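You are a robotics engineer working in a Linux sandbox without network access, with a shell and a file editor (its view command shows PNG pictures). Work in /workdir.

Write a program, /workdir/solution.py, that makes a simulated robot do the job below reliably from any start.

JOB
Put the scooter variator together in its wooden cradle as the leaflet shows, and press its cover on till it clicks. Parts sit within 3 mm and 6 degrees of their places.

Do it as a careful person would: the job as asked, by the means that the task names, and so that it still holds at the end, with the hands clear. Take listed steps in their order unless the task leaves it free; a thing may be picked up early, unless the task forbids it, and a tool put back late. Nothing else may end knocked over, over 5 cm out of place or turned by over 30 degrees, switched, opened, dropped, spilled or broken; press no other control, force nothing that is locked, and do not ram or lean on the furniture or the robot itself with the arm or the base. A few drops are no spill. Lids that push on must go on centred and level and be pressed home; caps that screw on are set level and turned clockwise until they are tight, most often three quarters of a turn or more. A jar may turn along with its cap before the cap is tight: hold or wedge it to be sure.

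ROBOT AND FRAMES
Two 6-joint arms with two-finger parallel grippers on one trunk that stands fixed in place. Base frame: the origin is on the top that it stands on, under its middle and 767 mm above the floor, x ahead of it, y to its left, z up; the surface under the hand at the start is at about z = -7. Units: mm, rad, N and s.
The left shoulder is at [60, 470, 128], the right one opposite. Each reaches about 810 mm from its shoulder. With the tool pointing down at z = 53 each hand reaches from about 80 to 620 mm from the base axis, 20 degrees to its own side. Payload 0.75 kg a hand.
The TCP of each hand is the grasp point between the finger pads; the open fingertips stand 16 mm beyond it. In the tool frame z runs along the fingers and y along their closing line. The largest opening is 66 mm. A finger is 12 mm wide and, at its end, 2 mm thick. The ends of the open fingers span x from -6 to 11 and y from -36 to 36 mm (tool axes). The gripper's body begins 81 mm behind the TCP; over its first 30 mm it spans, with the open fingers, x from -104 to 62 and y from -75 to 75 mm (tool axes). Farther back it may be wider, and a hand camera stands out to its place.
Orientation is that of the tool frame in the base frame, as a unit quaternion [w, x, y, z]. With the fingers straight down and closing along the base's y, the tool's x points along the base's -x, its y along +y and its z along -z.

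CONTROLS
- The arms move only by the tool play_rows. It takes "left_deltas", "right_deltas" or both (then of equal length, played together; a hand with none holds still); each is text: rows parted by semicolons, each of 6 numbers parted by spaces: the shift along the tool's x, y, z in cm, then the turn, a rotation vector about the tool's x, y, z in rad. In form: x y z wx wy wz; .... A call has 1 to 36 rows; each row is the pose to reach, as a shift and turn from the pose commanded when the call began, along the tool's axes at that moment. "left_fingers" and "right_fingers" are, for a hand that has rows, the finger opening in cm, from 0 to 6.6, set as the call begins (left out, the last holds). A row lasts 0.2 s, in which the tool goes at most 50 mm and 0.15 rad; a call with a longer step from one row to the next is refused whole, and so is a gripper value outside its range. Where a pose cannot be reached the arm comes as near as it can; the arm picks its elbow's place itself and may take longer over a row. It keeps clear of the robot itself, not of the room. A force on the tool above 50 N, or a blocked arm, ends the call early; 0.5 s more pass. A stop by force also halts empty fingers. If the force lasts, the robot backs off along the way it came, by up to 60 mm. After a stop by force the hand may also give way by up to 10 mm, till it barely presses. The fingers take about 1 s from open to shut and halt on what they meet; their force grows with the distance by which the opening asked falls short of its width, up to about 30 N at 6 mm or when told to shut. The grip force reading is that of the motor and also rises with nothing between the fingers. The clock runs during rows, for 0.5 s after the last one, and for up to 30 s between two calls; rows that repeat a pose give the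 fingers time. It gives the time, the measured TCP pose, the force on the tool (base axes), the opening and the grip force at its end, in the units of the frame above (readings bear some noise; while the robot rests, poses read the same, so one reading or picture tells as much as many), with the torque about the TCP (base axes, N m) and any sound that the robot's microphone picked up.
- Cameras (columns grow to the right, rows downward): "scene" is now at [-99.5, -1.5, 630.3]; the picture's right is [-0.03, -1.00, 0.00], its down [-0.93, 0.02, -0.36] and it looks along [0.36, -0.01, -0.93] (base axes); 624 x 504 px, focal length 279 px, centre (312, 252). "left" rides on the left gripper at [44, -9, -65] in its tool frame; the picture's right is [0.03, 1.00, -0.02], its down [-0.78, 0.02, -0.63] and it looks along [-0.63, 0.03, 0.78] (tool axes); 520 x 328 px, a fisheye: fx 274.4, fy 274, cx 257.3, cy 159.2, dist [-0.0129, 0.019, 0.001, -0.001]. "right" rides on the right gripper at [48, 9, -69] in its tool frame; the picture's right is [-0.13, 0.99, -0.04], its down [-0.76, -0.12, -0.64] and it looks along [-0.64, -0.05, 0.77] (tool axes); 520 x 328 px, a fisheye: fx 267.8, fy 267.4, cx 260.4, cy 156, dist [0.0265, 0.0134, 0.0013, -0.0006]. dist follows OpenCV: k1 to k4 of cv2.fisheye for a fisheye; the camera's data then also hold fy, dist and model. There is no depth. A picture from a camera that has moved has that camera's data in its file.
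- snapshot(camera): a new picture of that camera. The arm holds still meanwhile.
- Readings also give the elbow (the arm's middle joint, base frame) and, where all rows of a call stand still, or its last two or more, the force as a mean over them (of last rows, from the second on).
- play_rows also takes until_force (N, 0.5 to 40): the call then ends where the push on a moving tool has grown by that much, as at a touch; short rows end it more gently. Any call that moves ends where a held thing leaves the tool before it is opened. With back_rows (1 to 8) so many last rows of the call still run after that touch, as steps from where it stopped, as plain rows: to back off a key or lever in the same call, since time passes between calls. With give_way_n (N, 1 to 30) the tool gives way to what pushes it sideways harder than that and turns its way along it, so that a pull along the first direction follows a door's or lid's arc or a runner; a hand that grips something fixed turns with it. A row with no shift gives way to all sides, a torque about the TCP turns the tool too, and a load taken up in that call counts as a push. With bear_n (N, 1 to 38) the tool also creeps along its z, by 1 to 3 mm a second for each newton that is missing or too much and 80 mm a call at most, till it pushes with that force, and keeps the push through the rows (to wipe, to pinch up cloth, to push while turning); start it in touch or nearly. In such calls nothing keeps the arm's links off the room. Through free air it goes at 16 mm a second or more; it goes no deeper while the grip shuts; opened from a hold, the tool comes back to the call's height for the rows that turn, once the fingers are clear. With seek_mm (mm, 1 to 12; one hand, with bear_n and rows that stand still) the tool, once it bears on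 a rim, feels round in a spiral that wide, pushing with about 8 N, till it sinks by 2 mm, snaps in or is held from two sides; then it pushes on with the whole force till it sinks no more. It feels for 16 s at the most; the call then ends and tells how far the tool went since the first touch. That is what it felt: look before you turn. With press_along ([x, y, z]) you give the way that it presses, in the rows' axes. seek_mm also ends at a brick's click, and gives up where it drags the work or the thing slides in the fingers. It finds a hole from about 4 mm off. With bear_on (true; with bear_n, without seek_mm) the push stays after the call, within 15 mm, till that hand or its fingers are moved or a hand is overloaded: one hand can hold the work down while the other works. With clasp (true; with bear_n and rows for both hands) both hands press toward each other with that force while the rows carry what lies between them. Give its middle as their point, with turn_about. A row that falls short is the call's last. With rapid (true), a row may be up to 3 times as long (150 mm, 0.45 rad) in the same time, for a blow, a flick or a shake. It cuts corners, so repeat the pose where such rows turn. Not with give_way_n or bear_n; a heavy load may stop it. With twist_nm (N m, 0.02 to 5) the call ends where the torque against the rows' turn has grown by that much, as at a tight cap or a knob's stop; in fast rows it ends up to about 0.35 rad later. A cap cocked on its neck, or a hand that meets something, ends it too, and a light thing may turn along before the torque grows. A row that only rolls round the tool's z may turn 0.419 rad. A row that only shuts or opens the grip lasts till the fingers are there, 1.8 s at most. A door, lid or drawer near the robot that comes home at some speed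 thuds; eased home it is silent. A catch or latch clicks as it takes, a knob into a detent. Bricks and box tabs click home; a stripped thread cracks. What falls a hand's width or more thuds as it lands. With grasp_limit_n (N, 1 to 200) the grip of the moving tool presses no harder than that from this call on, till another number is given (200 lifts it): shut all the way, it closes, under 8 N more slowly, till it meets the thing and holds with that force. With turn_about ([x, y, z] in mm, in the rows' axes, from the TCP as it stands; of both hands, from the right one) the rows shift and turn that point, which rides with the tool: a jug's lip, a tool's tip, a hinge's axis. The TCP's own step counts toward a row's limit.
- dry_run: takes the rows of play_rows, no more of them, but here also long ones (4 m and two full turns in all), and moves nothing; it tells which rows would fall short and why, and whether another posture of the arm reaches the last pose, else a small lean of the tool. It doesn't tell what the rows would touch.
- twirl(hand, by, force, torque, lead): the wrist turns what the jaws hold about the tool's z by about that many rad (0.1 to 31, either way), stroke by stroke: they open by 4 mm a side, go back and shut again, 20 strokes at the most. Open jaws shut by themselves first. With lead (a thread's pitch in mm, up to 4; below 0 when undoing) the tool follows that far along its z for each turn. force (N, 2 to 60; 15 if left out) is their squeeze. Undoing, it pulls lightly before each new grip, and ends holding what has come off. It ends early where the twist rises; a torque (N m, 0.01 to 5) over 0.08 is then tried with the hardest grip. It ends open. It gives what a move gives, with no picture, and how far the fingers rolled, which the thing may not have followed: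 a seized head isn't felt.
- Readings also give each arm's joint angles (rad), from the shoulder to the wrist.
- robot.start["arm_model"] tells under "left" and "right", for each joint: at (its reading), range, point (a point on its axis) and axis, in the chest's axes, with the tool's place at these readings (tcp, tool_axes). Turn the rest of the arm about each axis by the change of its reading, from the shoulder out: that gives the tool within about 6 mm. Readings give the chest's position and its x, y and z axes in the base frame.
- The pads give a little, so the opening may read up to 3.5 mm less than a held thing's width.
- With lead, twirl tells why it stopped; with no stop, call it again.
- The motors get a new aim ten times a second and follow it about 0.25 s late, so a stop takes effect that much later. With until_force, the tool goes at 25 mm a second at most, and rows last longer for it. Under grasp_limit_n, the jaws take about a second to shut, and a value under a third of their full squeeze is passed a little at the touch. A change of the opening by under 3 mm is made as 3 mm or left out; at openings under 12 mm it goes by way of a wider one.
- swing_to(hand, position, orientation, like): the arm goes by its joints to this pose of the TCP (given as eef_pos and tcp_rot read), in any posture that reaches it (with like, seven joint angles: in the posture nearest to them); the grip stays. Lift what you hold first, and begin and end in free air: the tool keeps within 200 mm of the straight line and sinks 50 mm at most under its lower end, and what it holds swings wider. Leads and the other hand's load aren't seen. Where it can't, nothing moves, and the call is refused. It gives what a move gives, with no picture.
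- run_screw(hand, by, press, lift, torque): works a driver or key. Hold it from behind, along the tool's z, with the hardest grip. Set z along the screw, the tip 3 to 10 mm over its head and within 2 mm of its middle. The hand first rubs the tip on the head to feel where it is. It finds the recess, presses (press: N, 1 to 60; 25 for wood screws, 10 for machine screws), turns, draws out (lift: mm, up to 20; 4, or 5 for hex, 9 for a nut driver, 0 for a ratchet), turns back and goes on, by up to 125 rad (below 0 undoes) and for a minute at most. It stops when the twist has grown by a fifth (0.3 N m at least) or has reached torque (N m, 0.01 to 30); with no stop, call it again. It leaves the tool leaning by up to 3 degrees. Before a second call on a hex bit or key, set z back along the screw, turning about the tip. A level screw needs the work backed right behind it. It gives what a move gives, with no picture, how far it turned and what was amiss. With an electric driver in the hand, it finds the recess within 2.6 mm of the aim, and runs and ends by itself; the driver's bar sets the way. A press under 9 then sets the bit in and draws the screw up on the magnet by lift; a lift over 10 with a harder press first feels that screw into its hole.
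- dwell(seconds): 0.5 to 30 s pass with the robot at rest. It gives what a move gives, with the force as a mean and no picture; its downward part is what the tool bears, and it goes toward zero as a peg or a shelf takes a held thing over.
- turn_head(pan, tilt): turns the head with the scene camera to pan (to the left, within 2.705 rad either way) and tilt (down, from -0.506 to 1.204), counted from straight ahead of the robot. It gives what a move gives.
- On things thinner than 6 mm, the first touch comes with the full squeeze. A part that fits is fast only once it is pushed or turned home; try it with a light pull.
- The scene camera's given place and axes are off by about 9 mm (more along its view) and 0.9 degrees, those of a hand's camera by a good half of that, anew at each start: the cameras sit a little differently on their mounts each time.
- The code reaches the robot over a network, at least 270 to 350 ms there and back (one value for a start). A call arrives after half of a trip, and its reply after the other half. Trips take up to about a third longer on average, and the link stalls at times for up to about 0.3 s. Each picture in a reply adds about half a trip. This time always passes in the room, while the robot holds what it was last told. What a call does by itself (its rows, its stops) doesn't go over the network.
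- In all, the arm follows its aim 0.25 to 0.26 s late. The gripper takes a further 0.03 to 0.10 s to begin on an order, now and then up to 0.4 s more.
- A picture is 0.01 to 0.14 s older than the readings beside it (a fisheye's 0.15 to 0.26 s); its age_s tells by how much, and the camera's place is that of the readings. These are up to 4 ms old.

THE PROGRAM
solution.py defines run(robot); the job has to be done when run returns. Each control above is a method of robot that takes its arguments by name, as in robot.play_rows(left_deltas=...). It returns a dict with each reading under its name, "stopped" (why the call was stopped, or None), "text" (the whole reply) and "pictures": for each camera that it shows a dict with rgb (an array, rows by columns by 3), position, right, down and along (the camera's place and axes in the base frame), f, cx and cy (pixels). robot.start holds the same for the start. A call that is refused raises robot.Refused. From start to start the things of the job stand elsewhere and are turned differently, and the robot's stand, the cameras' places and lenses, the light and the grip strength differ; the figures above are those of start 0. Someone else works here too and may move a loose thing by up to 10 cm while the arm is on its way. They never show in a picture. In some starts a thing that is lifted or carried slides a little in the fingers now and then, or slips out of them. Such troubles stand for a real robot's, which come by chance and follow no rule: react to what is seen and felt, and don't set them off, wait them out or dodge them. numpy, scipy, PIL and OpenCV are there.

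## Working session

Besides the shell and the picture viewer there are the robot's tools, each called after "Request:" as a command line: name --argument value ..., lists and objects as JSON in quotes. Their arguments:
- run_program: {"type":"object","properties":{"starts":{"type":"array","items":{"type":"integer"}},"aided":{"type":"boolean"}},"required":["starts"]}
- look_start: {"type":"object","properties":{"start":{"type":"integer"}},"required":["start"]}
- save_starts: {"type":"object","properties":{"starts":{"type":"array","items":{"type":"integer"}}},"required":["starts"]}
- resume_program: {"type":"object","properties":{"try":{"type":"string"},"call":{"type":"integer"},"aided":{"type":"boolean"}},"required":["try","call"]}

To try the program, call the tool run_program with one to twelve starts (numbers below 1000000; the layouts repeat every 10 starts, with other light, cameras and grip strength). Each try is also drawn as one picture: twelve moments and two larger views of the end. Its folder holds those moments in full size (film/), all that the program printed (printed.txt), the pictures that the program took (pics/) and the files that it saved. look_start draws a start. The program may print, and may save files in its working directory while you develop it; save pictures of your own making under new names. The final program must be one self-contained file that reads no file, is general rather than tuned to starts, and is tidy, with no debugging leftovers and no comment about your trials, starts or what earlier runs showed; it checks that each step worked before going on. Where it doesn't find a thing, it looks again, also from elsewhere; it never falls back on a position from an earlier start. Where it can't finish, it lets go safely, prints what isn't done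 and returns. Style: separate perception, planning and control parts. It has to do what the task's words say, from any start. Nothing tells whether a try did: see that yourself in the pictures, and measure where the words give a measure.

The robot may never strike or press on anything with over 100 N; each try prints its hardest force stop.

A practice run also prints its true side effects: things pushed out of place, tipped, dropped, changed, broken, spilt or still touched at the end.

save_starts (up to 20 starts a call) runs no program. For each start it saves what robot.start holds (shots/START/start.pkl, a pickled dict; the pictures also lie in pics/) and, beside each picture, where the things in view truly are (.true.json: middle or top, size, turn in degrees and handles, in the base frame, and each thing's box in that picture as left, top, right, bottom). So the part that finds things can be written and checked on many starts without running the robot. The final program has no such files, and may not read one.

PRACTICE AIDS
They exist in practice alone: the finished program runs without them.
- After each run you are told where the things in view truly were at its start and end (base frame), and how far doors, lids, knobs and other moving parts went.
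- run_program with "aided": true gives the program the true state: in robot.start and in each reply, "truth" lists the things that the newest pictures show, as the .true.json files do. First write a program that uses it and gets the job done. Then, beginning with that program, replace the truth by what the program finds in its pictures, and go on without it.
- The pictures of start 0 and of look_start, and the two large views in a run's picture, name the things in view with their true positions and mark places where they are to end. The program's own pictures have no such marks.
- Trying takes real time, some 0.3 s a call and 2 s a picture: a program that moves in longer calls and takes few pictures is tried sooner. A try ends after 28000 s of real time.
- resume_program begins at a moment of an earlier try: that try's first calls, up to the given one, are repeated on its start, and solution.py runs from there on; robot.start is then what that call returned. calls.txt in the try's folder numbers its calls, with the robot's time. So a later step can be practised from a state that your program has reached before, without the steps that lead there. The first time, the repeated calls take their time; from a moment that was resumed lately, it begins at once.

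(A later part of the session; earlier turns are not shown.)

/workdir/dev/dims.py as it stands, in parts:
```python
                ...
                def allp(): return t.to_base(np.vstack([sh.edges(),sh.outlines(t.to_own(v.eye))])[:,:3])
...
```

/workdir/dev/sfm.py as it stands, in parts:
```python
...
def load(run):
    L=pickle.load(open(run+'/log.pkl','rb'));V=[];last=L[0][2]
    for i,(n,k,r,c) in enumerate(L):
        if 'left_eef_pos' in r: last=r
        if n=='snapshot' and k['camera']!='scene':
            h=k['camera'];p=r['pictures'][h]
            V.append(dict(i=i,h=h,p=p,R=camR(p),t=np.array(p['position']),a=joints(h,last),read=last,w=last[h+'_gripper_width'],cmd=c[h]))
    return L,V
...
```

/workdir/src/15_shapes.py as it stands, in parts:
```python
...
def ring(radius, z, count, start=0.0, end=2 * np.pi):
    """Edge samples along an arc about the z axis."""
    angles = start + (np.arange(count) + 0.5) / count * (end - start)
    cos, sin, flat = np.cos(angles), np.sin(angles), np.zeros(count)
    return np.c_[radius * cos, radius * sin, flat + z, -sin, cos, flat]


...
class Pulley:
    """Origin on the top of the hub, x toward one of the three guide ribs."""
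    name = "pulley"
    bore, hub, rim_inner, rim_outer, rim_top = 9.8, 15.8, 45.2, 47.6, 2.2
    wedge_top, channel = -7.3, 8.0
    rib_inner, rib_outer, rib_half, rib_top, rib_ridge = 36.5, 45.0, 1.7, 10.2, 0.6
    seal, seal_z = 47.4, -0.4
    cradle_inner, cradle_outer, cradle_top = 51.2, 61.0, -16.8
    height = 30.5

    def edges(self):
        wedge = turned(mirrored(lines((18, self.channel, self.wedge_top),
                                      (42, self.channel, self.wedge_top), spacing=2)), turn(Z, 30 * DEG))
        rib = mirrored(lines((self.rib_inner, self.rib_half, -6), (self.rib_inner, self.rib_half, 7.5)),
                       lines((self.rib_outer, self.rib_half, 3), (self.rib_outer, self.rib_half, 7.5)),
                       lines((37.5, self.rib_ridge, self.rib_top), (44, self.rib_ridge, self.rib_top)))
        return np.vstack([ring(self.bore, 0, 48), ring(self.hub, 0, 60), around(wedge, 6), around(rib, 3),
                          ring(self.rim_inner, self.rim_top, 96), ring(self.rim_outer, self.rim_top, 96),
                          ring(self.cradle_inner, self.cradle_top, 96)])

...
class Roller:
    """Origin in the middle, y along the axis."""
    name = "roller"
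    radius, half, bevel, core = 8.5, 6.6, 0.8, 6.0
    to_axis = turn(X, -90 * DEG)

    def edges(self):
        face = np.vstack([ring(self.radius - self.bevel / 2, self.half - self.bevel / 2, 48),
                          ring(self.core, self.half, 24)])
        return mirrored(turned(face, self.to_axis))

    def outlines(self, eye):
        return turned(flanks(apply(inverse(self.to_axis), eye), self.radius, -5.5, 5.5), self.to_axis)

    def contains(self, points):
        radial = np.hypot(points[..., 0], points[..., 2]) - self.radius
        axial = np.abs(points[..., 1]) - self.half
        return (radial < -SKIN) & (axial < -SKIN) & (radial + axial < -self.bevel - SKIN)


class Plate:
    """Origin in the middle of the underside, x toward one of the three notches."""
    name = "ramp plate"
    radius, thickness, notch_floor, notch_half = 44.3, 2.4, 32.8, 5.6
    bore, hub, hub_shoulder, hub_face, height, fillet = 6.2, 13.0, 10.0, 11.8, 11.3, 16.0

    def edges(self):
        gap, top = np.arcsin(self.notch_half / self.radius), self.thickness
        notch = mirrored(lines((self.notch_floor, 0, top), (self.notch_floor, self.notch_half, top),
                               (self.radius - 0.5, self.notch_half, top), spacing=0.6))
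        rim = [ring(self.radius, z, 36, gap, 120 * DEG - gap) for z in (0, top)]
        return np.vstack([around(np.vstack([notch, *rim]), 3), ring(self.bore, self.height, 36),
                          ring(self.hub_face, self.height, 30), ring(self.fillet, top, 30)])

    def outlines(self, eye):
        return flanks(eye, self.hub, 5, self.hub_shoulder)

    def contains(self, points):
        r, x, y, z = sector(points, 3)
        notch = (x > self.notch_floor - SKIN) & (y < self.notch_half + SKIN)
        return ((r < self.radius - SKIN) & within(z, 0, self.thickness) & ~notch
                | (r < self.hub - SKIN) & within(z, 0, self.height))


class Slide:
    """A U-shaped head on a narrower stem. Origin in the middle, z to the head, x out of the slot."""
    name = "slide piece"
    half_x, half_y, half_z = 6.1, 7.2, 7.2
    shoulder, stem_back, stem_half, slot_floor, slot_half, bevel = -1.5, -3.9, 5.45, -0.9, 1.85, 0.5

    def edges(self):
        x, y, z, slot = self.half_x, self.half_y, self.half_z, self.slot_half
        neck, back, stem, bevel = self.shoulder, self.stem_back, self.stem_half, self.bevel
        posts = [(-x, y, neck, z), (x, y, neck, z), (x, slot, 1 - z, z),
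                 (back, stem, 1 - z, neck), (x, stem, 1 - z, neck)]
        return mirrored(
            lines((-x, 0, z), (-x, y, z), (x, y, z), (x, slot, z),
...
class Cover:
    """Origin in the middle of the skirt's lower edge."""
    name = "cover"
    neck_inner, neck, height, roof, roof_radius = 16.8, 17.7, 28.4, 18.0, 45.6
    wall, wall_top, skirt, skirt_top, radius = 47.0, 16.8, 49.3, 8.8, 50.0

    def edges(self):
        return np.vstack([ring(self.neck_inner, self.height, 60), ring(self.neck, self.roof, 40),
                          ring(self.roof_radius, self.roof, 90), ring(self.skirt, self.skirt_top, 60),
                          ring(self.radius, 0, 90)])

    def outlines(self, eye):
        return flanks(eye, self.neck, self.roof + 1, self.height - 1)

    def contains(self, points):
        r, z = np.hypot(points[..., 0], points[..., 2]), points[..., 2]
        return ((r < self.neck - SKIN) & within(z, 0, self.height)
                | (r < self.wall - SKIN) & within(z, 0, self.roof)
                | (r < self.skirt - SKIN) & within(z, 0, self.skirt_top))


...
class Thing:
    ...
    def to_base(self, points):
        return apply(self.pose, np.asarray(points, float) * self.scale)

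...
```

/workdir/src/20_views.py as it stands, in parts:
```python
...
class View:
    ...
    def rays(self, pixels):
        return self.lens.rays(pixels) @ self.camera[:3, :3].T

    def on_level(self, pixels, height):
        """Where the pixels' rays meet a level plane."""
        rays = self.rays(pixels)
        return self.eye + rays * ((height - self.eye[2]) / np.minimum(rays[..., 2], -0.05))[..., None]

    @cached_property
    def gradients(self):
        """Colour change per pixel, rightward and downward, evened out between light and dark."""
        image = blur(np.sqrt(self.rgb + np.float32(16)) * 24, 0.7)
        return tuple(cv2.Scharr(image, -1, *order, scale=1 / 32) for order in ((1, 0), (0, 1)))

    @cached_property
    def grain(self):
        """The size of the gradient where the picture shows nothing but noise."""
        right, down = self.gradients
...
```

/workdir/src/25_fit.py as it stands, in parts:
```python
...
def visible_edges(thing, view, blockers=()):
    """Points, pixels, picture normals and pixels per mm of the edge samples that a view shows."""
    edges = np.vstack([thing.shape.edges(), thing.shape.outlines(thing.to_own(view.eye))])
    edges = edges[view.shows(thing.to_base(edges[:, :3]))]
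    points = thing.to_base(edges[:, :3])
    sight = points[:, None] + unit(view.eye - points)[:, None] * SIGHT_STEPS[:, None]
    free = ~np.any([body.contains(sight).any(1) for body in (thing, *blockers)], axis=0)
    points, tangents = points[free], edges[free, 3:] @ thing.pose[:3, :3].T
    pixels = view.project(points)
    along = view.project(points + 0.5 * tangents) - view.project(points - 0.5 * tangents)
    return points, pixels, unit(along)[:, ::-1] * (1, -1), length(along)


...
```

```bash
cd /workdir && cat dev/cal1.py dev/prof.py dev/mont.py dev/base1.py
```

```text
import sys,pickle,time
for f in ('00_head','10_geometry','15_shapes','20_views','25_fit'): exec(open(f'/workdir/src/{f}.py').read())
np.set_printoptions(precision=2,suppress=True,linewidth=170)
class Rig:
    def __init__(s,start,hand):
        s.hand=hand;s.chain=Chain(start,hand);s.told_mount=inverse(s.chain.start_pose)@told_camera_pose(start['pictures'][hand]);s.adjust(np.zeros(12))
    def adjust(s,e):
        s.errors=e;s.mount=shift(*e[6:9])@s.told_mount@turn(e[9:],1)
    def tool_pose(s,j): return s.chain.forward(j+s.errors[:6])
def loadviews(run):
    L=pickle.load(open(run+'/log.pkl','rb'));st=L[0][2];rigs={h:Rig(st,h) for h in HANDS};V=[];last=st
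    for i,(n,k,r,*c) in enumerate(L):
        if 'left_eef_pos' in r: last=r
        if n=='snapshot' and k['camera']!='scene':
            h=k['camera'];V.append(View(r['pictures'][h],rigs[h],last[h+'_gripper_width']));V[-1].read=last
    return st,rigs,V
SPREAD=np.r_[.01,.01,.01,.03,.03,.03,4,4,4,.008,.008,.008]
def match(views,ground,pitch,reach,count):
    half=11;r=int(np.ceil(reach/pitch))+1;maps=[]
    for v in views:
        d=ground-v.eye;px=v.project(ground).astype(np.float32)
        ok=(cv2.remap(v.clear,px,None,cv2.INTER_LINEAR)>.99)&(-d[...,2]>0.5*length(d))
        g=cv2.remap(blur(v.rgb.mean(2),.6),px,None,cv2.INTER_CUBIC,borderMode=cv2.BORDER_REPLICATE)
        g=blur(g,.8)-blur(g,4)
        maps.append((g,cv2.erode(ok.astype(np.uint8),np.ones((2*half+5,)*2),borderValue=0)))
    tracks=[];fresh=np.ones(ground.shape[:2],np.uint8);m=half+r;fresh[:m]=fresh[-m:]=0;fresh[:,:m]=fresh[:,-m:]=0
    for i,(g,ok) in enumerate(maps):
        cs=cv2.goodFeaturesToTrack(np.tanh(g/6),count,0.02,half,mask=ok&fresh,blockSize=11)
        for c,rw in ([] if cs is None else cs[:,0].astype(int)):
            patch=g[rw-half:rw+half+1,c-half:c+half+1];tr=[(i,c,rw)]
            for j,(g2,ok2) in enumerate(maps):
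                if j==i or not ok2[rw,c]: continue
                s=cv2.matchTemplate(g2[rw-m:rw+m+1,c-m:c+m+1],patch,cv2.TM_CCOEFF_NORMED)
                _,best,_,(x,y)=cv2.minMaxLoc(s)
                if best<.8 or not(0<x<2*r and 0<y<2*r) or not ok2[rw+y-r,c+x-r]: continue
                n=s[y-1:y+2,x-1:x+2].astype(float);xy=(n[2,2]+n[0,0]-n[0,2]-n[2,0])/4
                H=np.array([[n[1,0]+n[1,2]-2*best,xy],[xy,n[0,1]+n[2,1]-2*best]])
                if np.linalg.eigvalsh(H)[1]>-0.025: continue
                d=-np.linalg.solve(H,[(n[1,2]-n[1,0])/2,(n[2,1]-n[0,1])/2])
                tr.append((j,c+x-r+d[0],rw+y-r+d[1]))
            if len(tr)>=3: tracks.append(tr);cv2.circle(fresh,(c,rw),4,0,-1)
    vi=np.array([t[0] for tr in tracks for t in tr]);li=np.repeat(np.arange(len(tracks)),[len(t) for t in tracks])
    xy=np.array([t[1:] for tr in tracks for t in tr]);P=np.stack([ndimage.map_coordinates(ground[...,k],xy.T[::-1],order=1) for k in range(3)],1)
    C=np.array([v.camera for v in views])[vi]
    return vi,li,np.einsum('nij,ni->nj',C[:,:3,:3],P-C[:,:3,3])
def adjust(views,rigs,vi,li,loc,levels,onboard,noise):
    rng=length(loc);rays=unit(loc);w=np.ones(len(vi))
    first=np.flatnonzero(np.r_[1,np.diff(li)])
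    def tri(x):
        for k,g in enumerate(rigs): g.adjust(x[12*k:12*k+12]*SPREAD)
        for v in views:v.place()
        C=np.array([v.camera for v in views])[vi];d=np.einsum('nij,nj->ni',C[:,:3,:3],rays);o=C[:,:3,3]
        A=(np.eye(3)-d[:,:,None]*d[:,None])*((w*270/rng)**2)[:,None,None]
        cov=np.linalg.inv(np.add.reduceat(A,first)+1e-12*np.eye(3));P=np.einsum('nij,nj->ni',cov,np.add.reduceat(np.einsum('nij,nj->ni',A,o),first))
        return P,np.cross(d,unit(P[li]-o))*270,np.sqrt(cov[:,2,2])
    x=np.r_[np.concatenate([g.errors/SPREAD for g in rigs]),levels]
    for c in noise:
        for _ in range(3):
            P,miss,sz=tri(x);w=1/np.sqrt(1+(length(miss)/c)**2)
        lv=onboard(P).astype(int);sz=np.hypot(sz,1);wz=1/(1+((P[:,2]-x[-2:][lv])/sz/c/1.5)**2)/sz
        def res(x):
            P,miss,_=tri(x)
            return np.r_[(miss*w[:,None]).ravel()/c,(P[:,2]-x[-2:][lv])*wz/c,x[:-2],(x[-1]-x[-2]-11.5)/2]
        r0=res(x);J=np.array([(res(x+e)-r0)/1e-3 for e in np.eye(len(x))*1e-3]).T;x=x-np.linalg.solve(J.T@J,J.T@r0)
    P,miss,_=tri(x);sd=np.sqrt(np.diag(np.linalg.inv(J.T@J)))
    print(len(first),'tracks',len(vi),'obs, med',np.median(length(miss)).round(3),'levels',x[-2:])
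    global LAST;LAST=(vi,li,rays,P,w)
    return x[-2:],P,sd
def calibrate(V,rigs,B,verbose=1):
    levels=np.array([-5.,6]);Bi=inverse(B)
    onb=lambda P:np.all(np.abs(apply(Bi,P)[...,:2])<(111,270),-1)
    for pitch,reach,count,noise in((1.6,35,25,(8,4,2,1)),(.9,4,40,(1,.5,.3,.3)),(.7,1.5,60,(.3,.25,.25,.25))):
        xs,ys=np.arange(-330,125,pitch),np.arange(-480,480,pitch)
        g=apply(B,grid(xs,ys,[0])).reshape(len(xs),len(ys),3);g[...,2]=levels[onb(g).astype(int)]
        levels,P,sd=adjust(V,rigs,*match(V,g,pitch,reach,count),levels,onb,noise)
    U=np.r_[[1e3]*6,1,1,1,[1e3]*3]
    for k,g in enumerate(rigs): print(g.hand,g.errors*U,'\n   sd',sd[12*k:12*k+12]*SPREAD*U)
    return levels,P
def masks(V,rigs):
    for g in rigs.values():
        W=[v for v in V if v.rig is g and v.opening>65];m=np.percentile([v.rgb.max(2) for v in W],90,axis=0)
        th,_=cv2.threshold(m.astype(np.uint8),0,255,cv2.THRESH_OTSU)
        for v in W:v.clear=cv2.erode((m>th).astype(np.float32),disc(4))
if __name__=='__main__':
    run=sys.argv[1];st,rigs,V=loadviews(run);masks(V,rigs);V=[v for v in V if v.opening>65]
    b=next(t for t in st['truth'] if 'board' in t['name']);B=shift(*b['centre'][:2])@turn(Z,(b['yaw']+90)*DEG)
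    for sub in (V[0::4],V[1::4],V[2::4],V):
        for g in rigs.values():g.adjust(np.zeros(12))
        for v in V:v.place()
        t=time.time();levels,P=calibrate(sub,list(rigs.values()),B);print(time.time()-t,b['foot_top_z'])
    pickle.dump(({h:g.errors for h,g in rigs.items()},levels,P),open(run+'/cal2.pkl','wb'))
import sys;sys.path.insert(0,'dev')
from cal1 import *
from mont import *
from scipy.optimize import minimize
def get(run,cal):
    st,rigs,V=loadviews(run);E0,levels,_=pickle.load(open(cal+'/cal2.pkl','rb'))
    for h in HANDS:rigs[h].adjust(E0[h])
    for v in V:v.place()
    return st,rigs,V,levels
def S(v,c,r,z,n=90):
    a=np.linspace(0,2*np.pi,n,endpoint=False);e=np.c_[np.cos(a),np.sin(a),0*a];t=np.cross(Z,e)
    P=c+np.asarray(r)[...,None,None]*e+np.asarray(z)[...,None,None]*Z;u=v.project(P);d=unit(v.project(P+t*.1)-u);nn=d[...,::-1]*[1,-1]
    return np.tanh(v.edge_strength(u,nn)/40).mean(-1)
if __name__=='__main__':
    st,rigs,V,lv=get('runs/005_start0','runs/005_start0');_,_,V6,_=get('runs/006_start0','runs/005_start0');print(lv,len(V6))
    ims=[]
    for W,c,r0 in((V[57:70],(302,24,37),9.5),(V6[14:22],(251,-104,25),12),(V6[22:],(334,-180,33),18)):
        best=max(((sum(S(v,np.array([c[0]+dx,c[1]+dy,0]),np.arange(r0-3,r0+3,.5)[:,None],np.arange(c[2]-5,c[2]+5,.5)[None],30) for v in W).max(),dx,dy) for dx in np.arange(-2,2.1,.5) for dy in np.arange(-2,2.1,.5)))
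        cc=np.array([c[0]+best[1],c[1]+best[2],0]);rr,zz=np.arange(r0-3,r0+3,.2),np.arange(c[2]-5,c[2]+5,.2)
        s=sum(S(v,cc,rr[:,None],zz[None]) for v in W);i,j=np.unravel_index(s.argmax(),s.shape)
        x=minimize(lambda x:-sum(S(v,np.r_[x[:2],0],x[2],x[3]) for v in W),[*cc[:2],rr[i],zz[j]],method='Nelder-Mead',options=dict(initial_simplex=np.r_[[[0]*4],np.eye(4)*.3]+[*cc[:2],rr[i],zz[j]])).x;print(x)
        rr,zz=np.arange(0,66,.2),np.arange(0,46,.2)
        s=np.array([np.mean([S(v,np.r_[x[:2],0],rr,z,60) for v in W],0) for z in zz])
        pk=(s==ndimage.maximum_filter(s,9))&(s>np.percentile(s,93));print([(round(rr[j],1).item(),round(zz[i],1).item(),round(s[i,j].item(),2)) for i,j in zip(*np.nonzero(pk))])
        im=cv2.resize(np.clip((s-s.min())/(s.max()-s.min())*300,0,255).astype(np.uint8),None,fx=2,fy=2)
        ims.append(rect(None,0,0,0,(0,66),(0,46),10,5,img=np.dstack([im]*3)))
    cv2.imwrite('view/m0.png',mont(ims,3))
import cv2,numpy as np,sys
def mont(ims,cols):
    h=max(i.shape[0] for i in ims);w=max(i.shape[1] for i in ims)
    rows=(len(ims)+cols-1)//cols
    o=np.zeros((rows*h,cols*w,3),np.uint8)
    for k,i in enumerate(ims):
        if i.ndim==2:i=np.dstack([i]*3)
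        o[k//cols*h:k//cols*h+i.shape[0],k%cols*w:k%cols*w+i.shape[1]]=i
    return o
def rect(v,origin,e1,e2,r1,r2,s,step=10,gamma=.7,img=None):
    a=np.arange(r1[0],r1[1],1/s);b=np.arange(r2[0],r2[1],1/s)
    if img is None:
        P=origin+a[None,:,None]*e1+b[:,None,None]*e2
        img=cv2.remap((255*(v.rgb[...,::-1]/255.)**gamma).astype(np.uint8),v.project(P).astype('f'),None,cv2.INTER_CUBIC)
    o=img.copy()
    for x in range(int(np.ceil(r1[0]/step))*step,int(r1[1]),step):
        c=int(round((x-r1[0])*s));cv2.line(o,(c,0),(c,len(b)),(0,255,0),1);cv2.putText(img,str(x),(c+2,12),0,.4,(0,0,255));cv2.putText(o,str(x),(c+2,12),0,.4,(0,0,255))
    for y in range(int(np.ceil(r2[0]/step))*step,int(r2[1]),step):
        c=int(round((y-r2[0])*s));cv2.line(o,(0,c),(len(a),c),(0,255,0),1);cv2.putText(img,str(y),(2,c-2),0,.4,(0,0,255));cv2.putText(o,str(y),(2,c-2),0,.4,(0,0,255))
    return cv2.addWeighted(img,.75,o,.25,0)
def crop(v,centre,half,size,pts=(),gamma=.75,text=None):
    u=v.project(np.asarray(centre,float));s=size/(2*half*v.lens.focal[0]/np.linalg.norm(v.eye-centre))
    M=np.array([[-s,0,size/2+s*u[0]],[0,-s,size/2+s*u[1]]])
    im=cv2.warpAffine((255*(v.rgb[...,::-1]/255.)**gamma).astype(np.uint8),M,(size,size),flags=cv2.INTER_CUBIC)
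    for P,col in zip(pts,[(0,0,255),(0,255,0),(255,255,0),(255,0,255)]*5):
        for p in P: q=M@[p[0],p[1],1];cv2.circle(im,(int(q[0]*16),int(q[1]*16)),12,col,-1,cv2.LINE_AA,4)
    if text: cv2.putText(im,text,(3,13),0,.45,(0,0,0),3);cv2.putText(im,text,(3,13),0,.45,(0,255,255),1)
    return im
import numpy as np, pickle, time
from scipy.spatial.transform import Rotation as Rot
np.set_printoptions(precision=2,suppress=True,linewidth=170)
def rv(v): return Rot.from_rotvec(v).as_matrix()
def logR(R): return Rot.from_matrix(R).as_rotvec()
def Rz(a): c,s=np.cos(a),np.sin(a); return np.array([[c,-s,0],[s,c,0],[0,0,1.]])
def Ry(a): c,s=np.cos(a),np.sin(a); return np.array([[c,0,s],[0,1.,0],[-s,0,c]])
def Rx(a): c,s=np.cos(a),np.sin(a); return np.array([[1.,0,0],[0,c,-s],[0,s,c]])
def quat2R(q): return Rot.from_quat([q[1],q[2],q[3],q[0]]).as_matrix()
def down(yaw=0,pitch=0,roll=0):
    return Rz(np.radians(yaw))@np.diag([-1.,1,-1])@Ry(np.radians(pitch))@Rx(np.radians(roll))
SH={'left':np.array([60,470,128.]),'right':np.array([60,-470,128.])}
SG={'left':np.array([-1,1,1,-1,1,-1.]),'right':np.ones(6)}
LO=np.array([-3.05,-1.81,0.035,-3.05,-1.83,-3.05]);HI=np.array([3.05,1.22,3.1,3.05,2.199,3.05])
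def fk(h,a):
    R=Rz(a[0])@Ry(a[1]);p=SH[h]+R@[59.55,0,300];R=R@Ry(a[2]);p=p+R@[0,0,300]
    R=R@Rz(a[3])@Ry(a[4])@Rz(a[5]);return p+R@[0,0,199.75],R
def ik(h,p,R):
    w=p-R[:,2]*199.75-SH[h];a0=np.arctan2(w[1],w[0]);r=np.hypot(w[0],w[1]);d=np.hypot(r,w[2])
    L1=np.hypot(59.55,300);b=np.arctan2(59.55,300);c=(d*d-L1*L1-9e4)/(600*L1)
    if abs(c)>1: return None
    e=np.arccos(c);a2=e+b;a1=np.arctan2(r,w[2])-np.arctan2(300*np.sin(e),L1+300*np.cos(e))-b
    M=(Rz(a0)@Ry(a1+a2)).T@R
    a=np.array([a0,a1,a2,np.arctan2(M[1,2],M[0,2]),np.arccos(M[2,2]),np.arctan2(M[2,1],-M[2,0])])
    return a if np.all(a>LO+.03) and np.all(a<HI-.03) else None
def joints(h,r): return np.delete(np.array(r[h+'_joint angles']),2)*SG[h]
class X:
    def __init__(s,robot):
        s.r=robot; s.last=robot.start; s.log=[('start',{},robot.start,None)]
        s.cmd={h:s.meas(h) for h in('left','right')}
    def call(s,name,**k):
        t=time.time(); r=getattr(s.r,name)(**k); s.log.append((name,k,r,dict(s.cmd))); s.dt=time.time()-t
        if 'left_eef_pos' in r: s.last=r
        return r
    def meas(s,h): return np.array(s.last[h+'_eef_pos'],float),quat2R(s.last[h+'_tcp_rot'])
    def rows(s,h,poses,f=None,**k):
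        for i in range(0,len(poses),36):
            p0,R0=s.cmd[h];ch=poses[i:i+36]
            k[h+'_deltas']='; '.join(' '.join('%.5f'%v for v in np.r_[R0.T@(p-p0)/10,logR(R0.T@R)]) for p,R in ch)
            if f is not None: k[h+'_fingers']=f/10
            s.cmd[h]=ch[-1]; r=s.call('play_rows',**k)
            if 'out of reach' in r['text'] or r['stopped']: print('!!',r['stopped'],[l for l in r['text'].split('\n') if 'reach' in l])
        return r
    def move(s,h,p,R=None,f=None,step=30,hold=0,**k):
        p0,R0=s.cmd[h]; R=R0 if R is None else R; p=np.array(p,float)
        a0,a1=ik(h,p0,R0),ik(h,p,R)
        if a1 is None: print('unreachable',p); return None
        n=int(max(1,np.ceil(np.linalg.norm(p-p0)/step)))
        while True:
            Rs=[fk(h,a0+(a1-a0)*i/n)[1] for i in range(n+1)]
            if max(np.linalg.norm(logR(Rs[i].T@Rs[i+1])) for i in range(n))<0.145: break
            n+=1
        poses=[(p0+(p-p0)*i/n,Rs[i]) for i in range(1,n+1)]
        if any(ik(h,*q) is None for q in poses): print('path unreachable',p); return None
        return s.rows(h,poses+poses[-1:]*hold,f,**k)
    def snap(s,c): return s.call('snapshot',camera=c)
    def save(s): pickle.dump(s.log,open('log.pkl','wb'))
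```

View /workdir/start0/pics/000_scene.png

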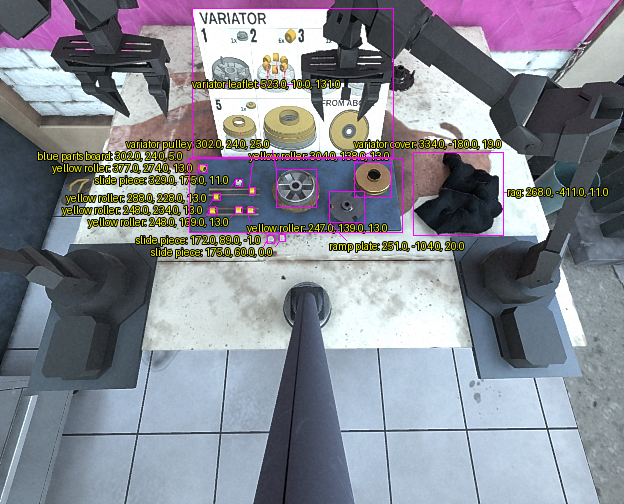

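```bash
cd /workdir && cat dev/dims.py dev/mkcal.py dev/t.py; tail -30 solution.py; ls view; ls runs/005_start0 runs/004_start0/pics | head -60; python3 -c "
import pickle
s=pickle.load(open('shots/0/start.pkl','rb'));print(s.keys());print(s['text']);print(s['arm_model'])
for k,v in s['pictures'].items():print(k,{a:b for a,b in v.items() if a!='rgb'})"
```

```text
import sys;sys.path.insert(0,'dev')
from prof import *
def tune(shape,names,cases,free,reaches=(2,1.5,1.5,1,1)):
    # cases: list of [thing,views]
    for reach in reaches:
        A=[];b=[];W=[];pose=[]
        for ci,c in enumerate(cases):
            c[0]=t=fit(c[0],c[1],free,(reach,reach));sh=t.shape
            for v in c[1]:
                def allp(): return t.to_base(np.vstack([sh.edges(),sh.outlines(t.to_own(v.eye))])[:,:3])
                P0=allp();pts,px,n,_=visible_edges(t,v)
                if len(pts)==0: continue
                idx=np.argmin(length(pts[:,None]-P0),1);m,s=nearest_edges(v,px,n,reach);cols=[]
                for nm in names:
                    o=getattr(shape,nm);setattr(shape,nm,o+1e-4);P1=allp();setattr(shape,nm,o)
                    cols.append(((v.project(P1[idx])-px)*n).sum(1)/1e-4 if len(P1)==len(P0) else 0*m)
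                pull=np.stack([((v.project(pts+.1*e)-px)*n).sum(1)*10 for e in np.eye(3)],1);lv=pts-t.position
                B=np.zeros((len(m),7*len(cases)));B[:,7*ci:7*ci+7]=np.c_[pull,np.cross(lv,pull),(pull*lv).sum(1)]*np.r_[free,0][:7]
                A.append(np.c_[np.array(cols).T,B]);b.append(m);W.append(s/(1+(m/reach*2)**2))
        A=np.vstack(A);b=np.hstack(b);W=np.hstack(W);d=np.linalg.solve(A.T*W@A+np.eye(A.shape[1]),A.T*W@b)
        for nm,dd in zip(names,d): setattr(shape,nm,getattr(shape,nm)+dd)
    k=len(names)
    print(', '.join('%s=%.3f(%.2f)'%(nm,getattr(shape,nm),(W*A[:,i]**2).sum()/((A[:,i]**2).sum()+1e-9)) for i,nm in enumerate(names)))
    for t,_ in cases[:8]: print('   ',t.position,untwist(t.pose)[3:]/DEG,round(t.scale,4),round(t.match,2))
def show(t,v,half,size=400): return crop(v,t.position,half,size,[visible_edges(t,v)[1]])
if __name__=='__main__':
    st,rigs,V,lv=get('runs/005_start0','runs/005_start0');_,_,V6,_=get('runs/006_start0','runs/005_start0');_,_,V4,_=get('runs/004_start0','runs/005_start0')
    L=[v for v in V4 if v.rig.hand=='left'];F=(2,2,2,.01,.01,.05);ims=[]
    t=Thing(PULLEY,shift(300.15,24.84,33.85)@turn(Z,59*DEG));c=[[t,V[57:70]],[t,V[:14]]]
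    tune(Pulley,'bore hub rim_inner rim_outer rim_top wedge_top channel rib_inner rib_outer rib_half rib_top rib_ridge cradle_inner cradle_top'.split(),c,F);ims+=[show(c[0][0],V[k],56) for k in (59,68)]
    c=[[Thing(PLATE,shift(249.03,-103.39,12.9)@turn(Z,88.5*DEG)),V6[14:22]]]
    tune(Plate,'radius thickness notch_floor notch_half bore hub hub_face height fillet'.split(),c,F);ims+=[show(c[0][0],V6[k],50) for k in (15,20)]
    c=[[Thing(COVER,shift(332.39,-178.64,2.7)),V6[22:]]]
    tune(Cover,'neck_inner neck height roof roof_radius skirt skirt_top radius'.split(),c,F);ims+=[show(c[0][0],V6[k],60) for k in (23,28)]
    c=[[Thing(SLIDE,shift(326.4,175.8,10.6)@turn(Z,-12*DEG)),L[:6]],[Thing(SLIDE,shift(170,89,-1.5)@turn(Z,28*DEG)@turn(Y,-90*DEG)@turn(Z,np.pi)),L[6:11]]]
    tune(Slide,'half_x half_y half_z shoulder stem_back stem_half slot_floor slot_half bevel'.split(),c,F);ims+=[show(c[0][0],L[k],16) for k in (2,4)]+[show(c[1][0],L[k],16) for k in (7,9)]
    c=[[Thing(ROLLER,shift(246,170,12)@turn(Z,-1*DEG)),L[11:13]],[Thing(ROLLER,shift(302,139,12)@turn(Z,-1*DEG)),L[:5]]]
    tune(Roller,'radius half bevel core'.split(),c,F);ims+=[show(c[0][0],L[k],16) for k in (11,12)]
    cv2.imwrite('view/m0.png',mont(ims,4))
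import sys;sys.path.insert(0,'dev')
from errfit import *
run=sys.argv[1]
V,r,x,o,HE=fit(run,['off','het','her'],1)
V,X,X0,T,truth=pickle.load(open(run+'/sfm.pkl','rb'));G=rv(x[:3]/1e3)
for v in V:
    h=v['h'];q=o[h];a=ik(h,np.array(v['read'][h+'_eef_pos']),v['R']@HE[h][1].T)
    if a is None:a=v['a']
    p,R=fk(h,a+q['off']/1e3);v['tool']=(p,R);v['he']=(HE[h][0]+q['het'],rv(q['her']/1e3)@HE[h][1])
    v['tm']=p+R@v['he'][0];v['Rm']=R@v['he'][1]
    v['ts']=G@v['tt']*(1+x[6]/1e3)+x[3:6];v['Rs']=G@v['Rt']
X=X@G.T*(1+x[6]/1e3)+x[3:6]
pickle.dump((V,X,T,truth),open(run+'/cal.pkl','wb'))
zt=T['blue parts board']['foot_top_z'][0]
print(zt,np.histogram(X[:,2],np.arange(zt-5,zt+16))[0])
for z in (zt,zt+11):
  m=abs(X[:,2]-z)<4;A=np.c_[X[m,:2]-[250,50],np.ones(m.sum())];c=least_squares(lambda c:A@c-X[m,2],[0,0,z],loss='cauchy',f_scale=.3).x;print(c*[1e3,1e3,1])
import sys;sys.path.insert(0,'dev')
from prof import *
st,rigs,V,lv=get('runs/005_start0','runs/005_start0');_,_,V6,_=get('runs/006_start0','runs/005_start0');_,_,V4,_=get('runs/004_start0','runs/005_start0')
ims=[]
C=shift(300.15,24.84,33.85)
def best(W,T,ax,n):
    return sorted(W,key=lambda v:-abs(unit(v.eye-T[:3,3])@T[:3,ax]))[:n]
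for k,a in((67,-61),(68,59),(68,-61)):
    T=C@turn(Z,a*DEG);v=V[k];sg=np.sign(apply(inverse(T),v.eye)[1])
    ims.append(rect(v,apply(T,(0,1.5*sg,0)),T[:3,0],-Z,(28,53),(-15,10),16,5))
for k,a,x in((68,179,44),(67,59,37)):
    T=C@turn(Z,a*DEG);ims.append(rect(V[k],apply(T,(x,0,0)),T[:3,1],-Z,(-12.5,12.5),(-15,10),16,5))
T=shift(249.03,-103.39,15)@turn(Z,58*DEG)
ims.append(rect(V6[14],T[:3,3],T[:3,0],T[:3,1],(-50,50),(-50,50),4,10))
T=T@turn(Z,30*DEG)
ims.append(rect(V6[14],T[:3,3],T[:3,0],T[:3,1],(25,50),(-12.5,12.5),16,5))
for v,c,r in((V6[20],(249.03,-103.39,0),0),(V6[20],(249.03,-103.39,0),44),(V6[28],(332.39,-178.64,0),0)):
    e=unit((v.eye-c)*[1,1,0]);ims.append(rect(v,c+e*r,np.cross(Z,e),-Z,(-2,55),(-45,10),7,5))
T=shift(327.2,175.8,17.6)@turn(Z,-12*DEG);L=[v for v in V4 if v.rig.hand=='left']
ims.append(rect(L[5],T[:3,3],T[:3,0],T[:3,1],(-12.5,12.5),(-12.5,12.5),16,5))
ims.append(rect(L[4],apply(T,(6,0,0)),T[:3,1],-Z,(-12.5,12.5),(-5,20),16,5))
ims.append(rect(L[3],apply(T,(0,7,0)),T[:3,0],-Z,(-12.5,12.5),(-5,20),16,5))
ims.append(rect(L[8],np.array([173,61,6]),X,Y,(-12.5,12.5),(-12.5,12.5),16,5,1.5))
ims.append(rect(L[8],np.array([170,90,4]),turn(Z,28*DEG)[:3,0],turn(Z,28*DEG)[:3,1],(-12.5,12.5),(-12.5,12.5),16,5,1.5))
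cv2.imwrite('view/m0.png',mont(ims,5))
        n=int(max(1,np.ceil(np.linalg.norm(p-p0)/step)))
        while True:
            Rs=[fk(h,a0+(a1-a0)*i/n)[1] for i in range(n+1)]
            if max(np.linalg.norm(logR(Rs[i].T@Rs[i+1])) for i in range(n))<0.145: break
            n+=1
        poses=[(p0+(p-p0)*i/n,Rs[i]) for i in range(1,n+1)]
        if any(ik(h,*q) is None for q in poses): print('path unreachable',p); return None
        return s.rows(h,poses+poses[-1:]*hold,f,**k)
    def snap(s,c): return s.call('snapshot',camera=c)
    def save(s): pickle.dump(s.log,open('log.pkl','wb'))
def run(robot):
    x=X(robot)
    try:
        x.move('left',[280,400,200],down()); x.move('right',[280,-400,200],down())
        def look(h,target,dist,yaw,pitch,roll=0):
            R=down(yaw,pitch,roll); cam=np.array([48,0,-67.]); al=np.array([-0.5,0.0,0.866])
            return x.move(h,np.array(target)-R@(cam+al*dist),R,hold=1)
        c=np.array([230,-20,130.])
        x.move('right',c,down(0))
        look('left',c+[0,0,10],190,-90,-55)
        for yaw,f in ((0,66),(45,66),(90,66),(90,14),(90,0),(135,40),(180,40),(225,40),(-45,40),(-90,40),(-90,14)):
            x.move('right',c,down(yaw),f=f,hold=5); x.snap('left')
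        look('left',c+[0,0,70],290,-90,-55)
        for yaw,f in ((0,66),(90,66),(180,66)):
            x.move('right',c,down(yaw),f=f,hold=2); x.snap('left')
        x.move('left',[280,400,200],down())
        for tgt in ([251,-104,20],[334,-180,22]):
            for dist,yaw,pitch in [(135,50,28),(130,50,0),(130,110,0),(130,170,0),(130,-10,0),(130,-70,0),(150,20,-30),(150,70,-30)]:
                if look('right',tgt,dist,yaw,pitch): x.snap('right')
    finally: x.save()
m0.png
m1.png
runs/004_start0/pics:
000_left.json
000_left.png
000_right.json
000_right.png
000_scene.json
000_scene.png
003_right.json
003_right.png
005_right.json
005_right.png
008_right.json
008_right.png
011_right.json
011_right.png
013_right.json
013_right.png
016_right.json
016_right.png
018_right.json
018_right.png
021_right.json
021_right.png
023_right.json
023_right.png
025_right.json
025_right.png
028_right.json
028_right.png
032_right.json
032_right.png
034_right.json
034_right.png
036_right.json
036_right.png
040_left.json
040_left.png
042_left.json
042_left.png
045_left.json
045_left.png
047_left.json
047_left.png
050_left.json
050_left.png
052_left.json
052_left.png
055_left.json
055_left.png
057_left.json
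057_left.png
059_left.json
059_left.png
062_left.json
062_left.png
064_left.json
064_left.png
067_left.json
067_left.png
069_left.json
dict_keys(['stopped', 'text', 'time_s', 'left_eef_pos', 'left_tcp_rot', 'left_wrist_force', 'left_torque', 'left_gripper_width', 'left_finger_force', 'left_joint angles', 'left_elbow', 'right_eef_pos', 'right_tcp_rot', 'right_wrist_force', 'right_torque', 'right_gripper_width', 'right_finger_force', 'right_joint angles', 'right_elbow', 'chest position', 'chest axes', 'head pan, tilt', 'pictures', 'arm_model'])
time_s: 0.0
left_eef_pos: [313.3, 276.8, 265.7]
left_tcp_rot: [-0.006, 0.002, 1.0, 0.005]
left_wrist_force: [0.2, 0.0, -0.2]
left_torque: [-0.02, 0.0, 0.01]
left_gripper_width: 65.9
left_finger_force: 0.0
left_joint angles: [0.651, -0.119, 0.0, 1.581, -0.002, 1.696, 0.649]
left_elbow: [79.0, 456.0, 433.0]
right_eef_pos: [344.4, -75.3, 222.6]
right_tcp_rot: [-0.005, -0.003, 1.0, -0.007]
right_wrist_force: [-0.1, -0.4, 0.6]
right_torque: [-0.03, 0.05, -0.02]
right_gripper_width: 65.9
right_finger_force: 0.1
right_joint angles: [0.946, 0.501, 0.0, 0.867, 0.002, 1.791, 0.939]
right_elbow: [174.9, -311.2, 362.9]
chest position: [0.0, 0.0, 127.9]
chest axes: [[1.0, -0.0004, 0.0], [0.0004, 1.0, 0.0], [0.0, 0.0, 1.0]]
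head pan, tilt: [-0.026, 1.201]
{'left': {'at': [0.65171, -0.11886, 0.0, 1.58144, -0.00087, 1.69559, 0.64856], 'range': [[-3.05433, 3.05433], [-1.81514, 1.22173], [0.0, 0.0], [0.03491, 3.10669], [-3.05433, 3.05433], [-1.8326, 2.19911], [-3.05433, 3.05433]], 'point': [[60.0, 470.0, -48.0], [60.0, 470.0, 0.0], [60.0, 470.0, 0.0], [78.7, 455.7, 305.0], [236.8, 335.1, 326.6], [315.8, 274.8, 337.4], [314.5, 275.9, 232.7]], 'axis': [[0.0, 0.0, -1.0], [0.6066, 0.795, 0.0], [0.0, 0.0, 0.0], [0.6066, 0.795, 0.0], [-0.7904, 0.603, -0.1081], [0.6065, 0.7951, 0.0009], [0.0126, -0.0108, 0.9999]], 'slides': [False, False, False, False, False, False, False], 'tcp': [313.4, 277.0, 137.7], 'tool_axes': [[-0.9999, 0.0022, 0.0119], [0.0023, 0.9999, 0.0107], [-0.0118, 0.0108, -0.9999]]}, 'right': {'at': [0.94614, 0.50108, 0.0, 0.86813, 0.0014, 1.79088, 0.93951], 'range': [[-3.05433, 3.05433], [-1.81514, 1.22173], [0.0, 0.0], [0.03491, 3.10669], [-3.05433, 3.05433], [-1.8326, 2.19911], [-3.05433, 3.05433]], 'point': [[60.0, -470.0, -48.0], [60.0, -470.0, 0.0], [60.0, -470.0, 0.0], [174.8, -310.7, 234.5], [289.4, -151.8, 274.6], [346.7, -72.3, 294.6], [345.5, -73.8, 189.9]], 'axis': [[0.0, 0.0, 1.0], [-0.8112, 0.5848, 0.0], [0.0, 0.0, 0.0], [-0.8112, 0.5848, 0.0], [0.573, 0.7948, 0.2001], [-0.8113, 0.5846, 0.0014], [-0.0119, -0.0142, -0.9998]], 'slides': [False, False, False, False, False, False, False], 'tcp': [344.4, -75.1, 94.9], 'tool_axes': [[-0.9999, -0.006, 0.0112], [-0.0062, 0.9999, -0.0141], [-0.0111, -0.0142, -0.9998]]}}
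scene {'position': array([-99.5,  -1.5, 630.3]), 'right': array([-0.0266, -0.9996,  0.    ]), 'down': array([-0.9317,  0.0248, -0.3624]), 'along': array([ 0.3622, -0.0096, -0.932 ]), 'f': 278.6, 'cx': 312.0, 'cy': 252.0, 'age_s': 0.113}
right {'position': array([296.5, -65.7, 291.7]), 'right': array([0.1219, 0.9923, 0.0213]), 'down': array([ 0.7656, -0.1077,  0.6342]), 'along': array([ 0.6316, -0.0611, -0.7728]), 'f': 267.8, 'cx': 260.4, 'cy': 156.0, 'fy': 267.4, 'dist': array([ 0.0265,  0.0134,  0.0013, -0.0006]), 'model': 'fisheye', 'age_s': 0.218}
left {'position': array([270.1, 267.7, 332.3]), 'right': array([-0.0284,  0.9992,  0.0276]), 'down': array([0.7832, 0.0051, 0.6217]), 'along': array([ 0.621 ,  0.0393, -0.7828]), 'f': 274.4, 'cx': 257.3, 'cy': 159.2, 'fy': 274.0, 'dist': array([-0.0129,  0.019 ,  0.001 , -0.001 ]), 'model': 'fisheye', 'age_s': 0.2}
```

```bash
cd /workdir && export OMP_NUM_THREADS=1 OPENBLAS_NUM_THREADS=1 && python3 - <<'E'
import re
p='src/15_shapes.py';s=open(p).read()
s=s.replace("np.hypot(points[..., 0], points[..., 2]), points[..., 2]\n        return ((r < self.neck","np.hypot(points[..., 0], points[..., 1]), points[..., 2]\n        return ((r < self.neck")
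s=s.replace("= 9.8, 15.8, 45.2, 47.6, 2.2","= 9.67, 15.8, 45.16, 47.73, 2.13").replace("= -7.3, 8.0","= -6.8, 8.7").replace("= 36.5, 45.0, 1.7, 10.2, 0.6","= 36.6, 45.2, 1.85, 9.6, 0.9").replace("    seal, seal_z = 47.4, -0.4\n","").replace("= 51.2, 61.0, -16.8","= 51.28, 61.0, -17.26").replace("height = 30.5","height = 30.7")
s=s.replace("= 8.5, 6.6, 0.8, 6.0","= 8.65, 6.8, 0.55, 6.2")
s=s.replace("= 44.3, 2.4, 32.8, 5.6","= 44.3, 2.0, 33.0, 5.66").replace("= 6.2, 13.0, 10.0, 11.8, 11.3, 16.0","= 6.16, 13.1, 10.2, 12.3, 11.5, 16.2")
s=s.replace("= 6.1, 7.2, 7.2","= 6.2, 7.35, 7.24").replace("= -1.5, -3.9, 5.45, -0.9, 1.85, 0.5","= -1.5, -4.3, 5.55, -1.06, 1.94, 1.0")
s=s.replace("= 16.8, 17.7, 28.4, 18.0, 45.6","= 16.76, 18.0, 28.8, 19.0, 45.6").replace("= 47.0, 16.8, 49.3, 8.8, 50.0","= 47.0, 17.2, 49.2, 9.2, 49.6")
s=s.replace("ring(self.radius, 0, 90)])","ring(self.wall, self.wall_top, 60), ring(self.radius, 0, 90)])")
s=s.replace("    def edges(self):","    @cached_property\n    def edges(self):")
open(p,'w').write(s)
p='src/25_fit.py';s=open(p).read();s=s.replace("thing.shape.edges()","thing.shape.edges");open(p,'w').write(s)
p='dev/dims.py';s=open(p).read()
s=s.replace("def allp(): return t.to_base(np.vstack([sh.edges(),","def allp(): vars(sh).pop('edges',None);return t.to_base(np.vstack([sh.edges,").replace("setattr(shape,nm,o)\n","setattr(shape,nm,o);vars(sh).pop('edges',None)\n").replace("getattr(shape,nm)+dd)","getattr(shape,nm)+dd);vars(sh).pop('edges',None)").replace("skirt skirt_top radius'","skirt skirt_top radius wall wall_top'")
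open(p,'w').write(s)
E
time python3 dev/dims.py
```

```text
bore=9.668(0.63), hub=15.805(0.60), rim_inner=45.155(0.55), rim_outer=47.734(0.54), rim_top=2.127(0.57), wedge_top=-6.784(0.51), channel=8.701(0.50), rib_inner=36.633(0.41), rib_outer=45.221(0.27), rib_half=1.920(0.38), rib_top=9.268(0.40), rib_ridge=1.061(0.39), cradle_inner=51.280(0.60), cradle_top=-17.262(0.54)
    [300.16  24.78  33.9 ] [ 0.32  0.28 59.27] 1.0 0.8
    [300.01  24.64  34.42] [ 0.07  0.02 59.31] 1.0 0.79
radius=44.315(0.56), thickness=1.556(0.58), notch_floor=33.041(0.67), notch_half=5.659(0.62), bore=6.158(0.64), hub=13.095(0.36), hub_face=12.337(0.41), height=11.135(0.51), fillet=16.199(0.44)
    [ 249.1  -103.23   13.1 ] [ 0.29  0.24 88.61] 1.0 0.77
neck_inner=16.754(0.71), neck=18.096(0.36), height=28.908(0.79), roof=19.461(0.63), roof_radius=45.562(0.52), skirt=49.183(0.66), skirt_top=9.120(0.64), radius=49.489(0.48), wall=46.706(0.57), wall_top=18.183(0.78)
    [ 332.23 -178.62    2.15] [ 0.    0.43 -0.07] 1.0 0.85
half_x=6.209(0.52), half_y=7.393(0.47), half_z=7.254(0.45), shoulder=-1.520(0.53), stem_back=-4.444(0.56), stem_half=5.672(0.42), slot_floor=-1.093(0.39), slot_half=1.928(0.45), bevel=1.200(0.54)
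    [326.15 175.96  10.9 ] [  0.38   1.44 -12.38] 1.0 0.81
    [170.22  89.48  -2.08] [ 114.02   27.86 -109.45] 1.0 0.64
radius=8.721(0.56), half=7.011(0.43), bevel=0.684(0.52), core=6.369(0.20)
    [245.22 169.85  12.45] [-0.39  0.01 -1.96] 1.0 0.89
    [301.66 139.01  12.62] [-1.81  0.05 -3.28] 1.0 0.75
real	0m11.218s
user	0m10.547s
sys	0m0.613s
```

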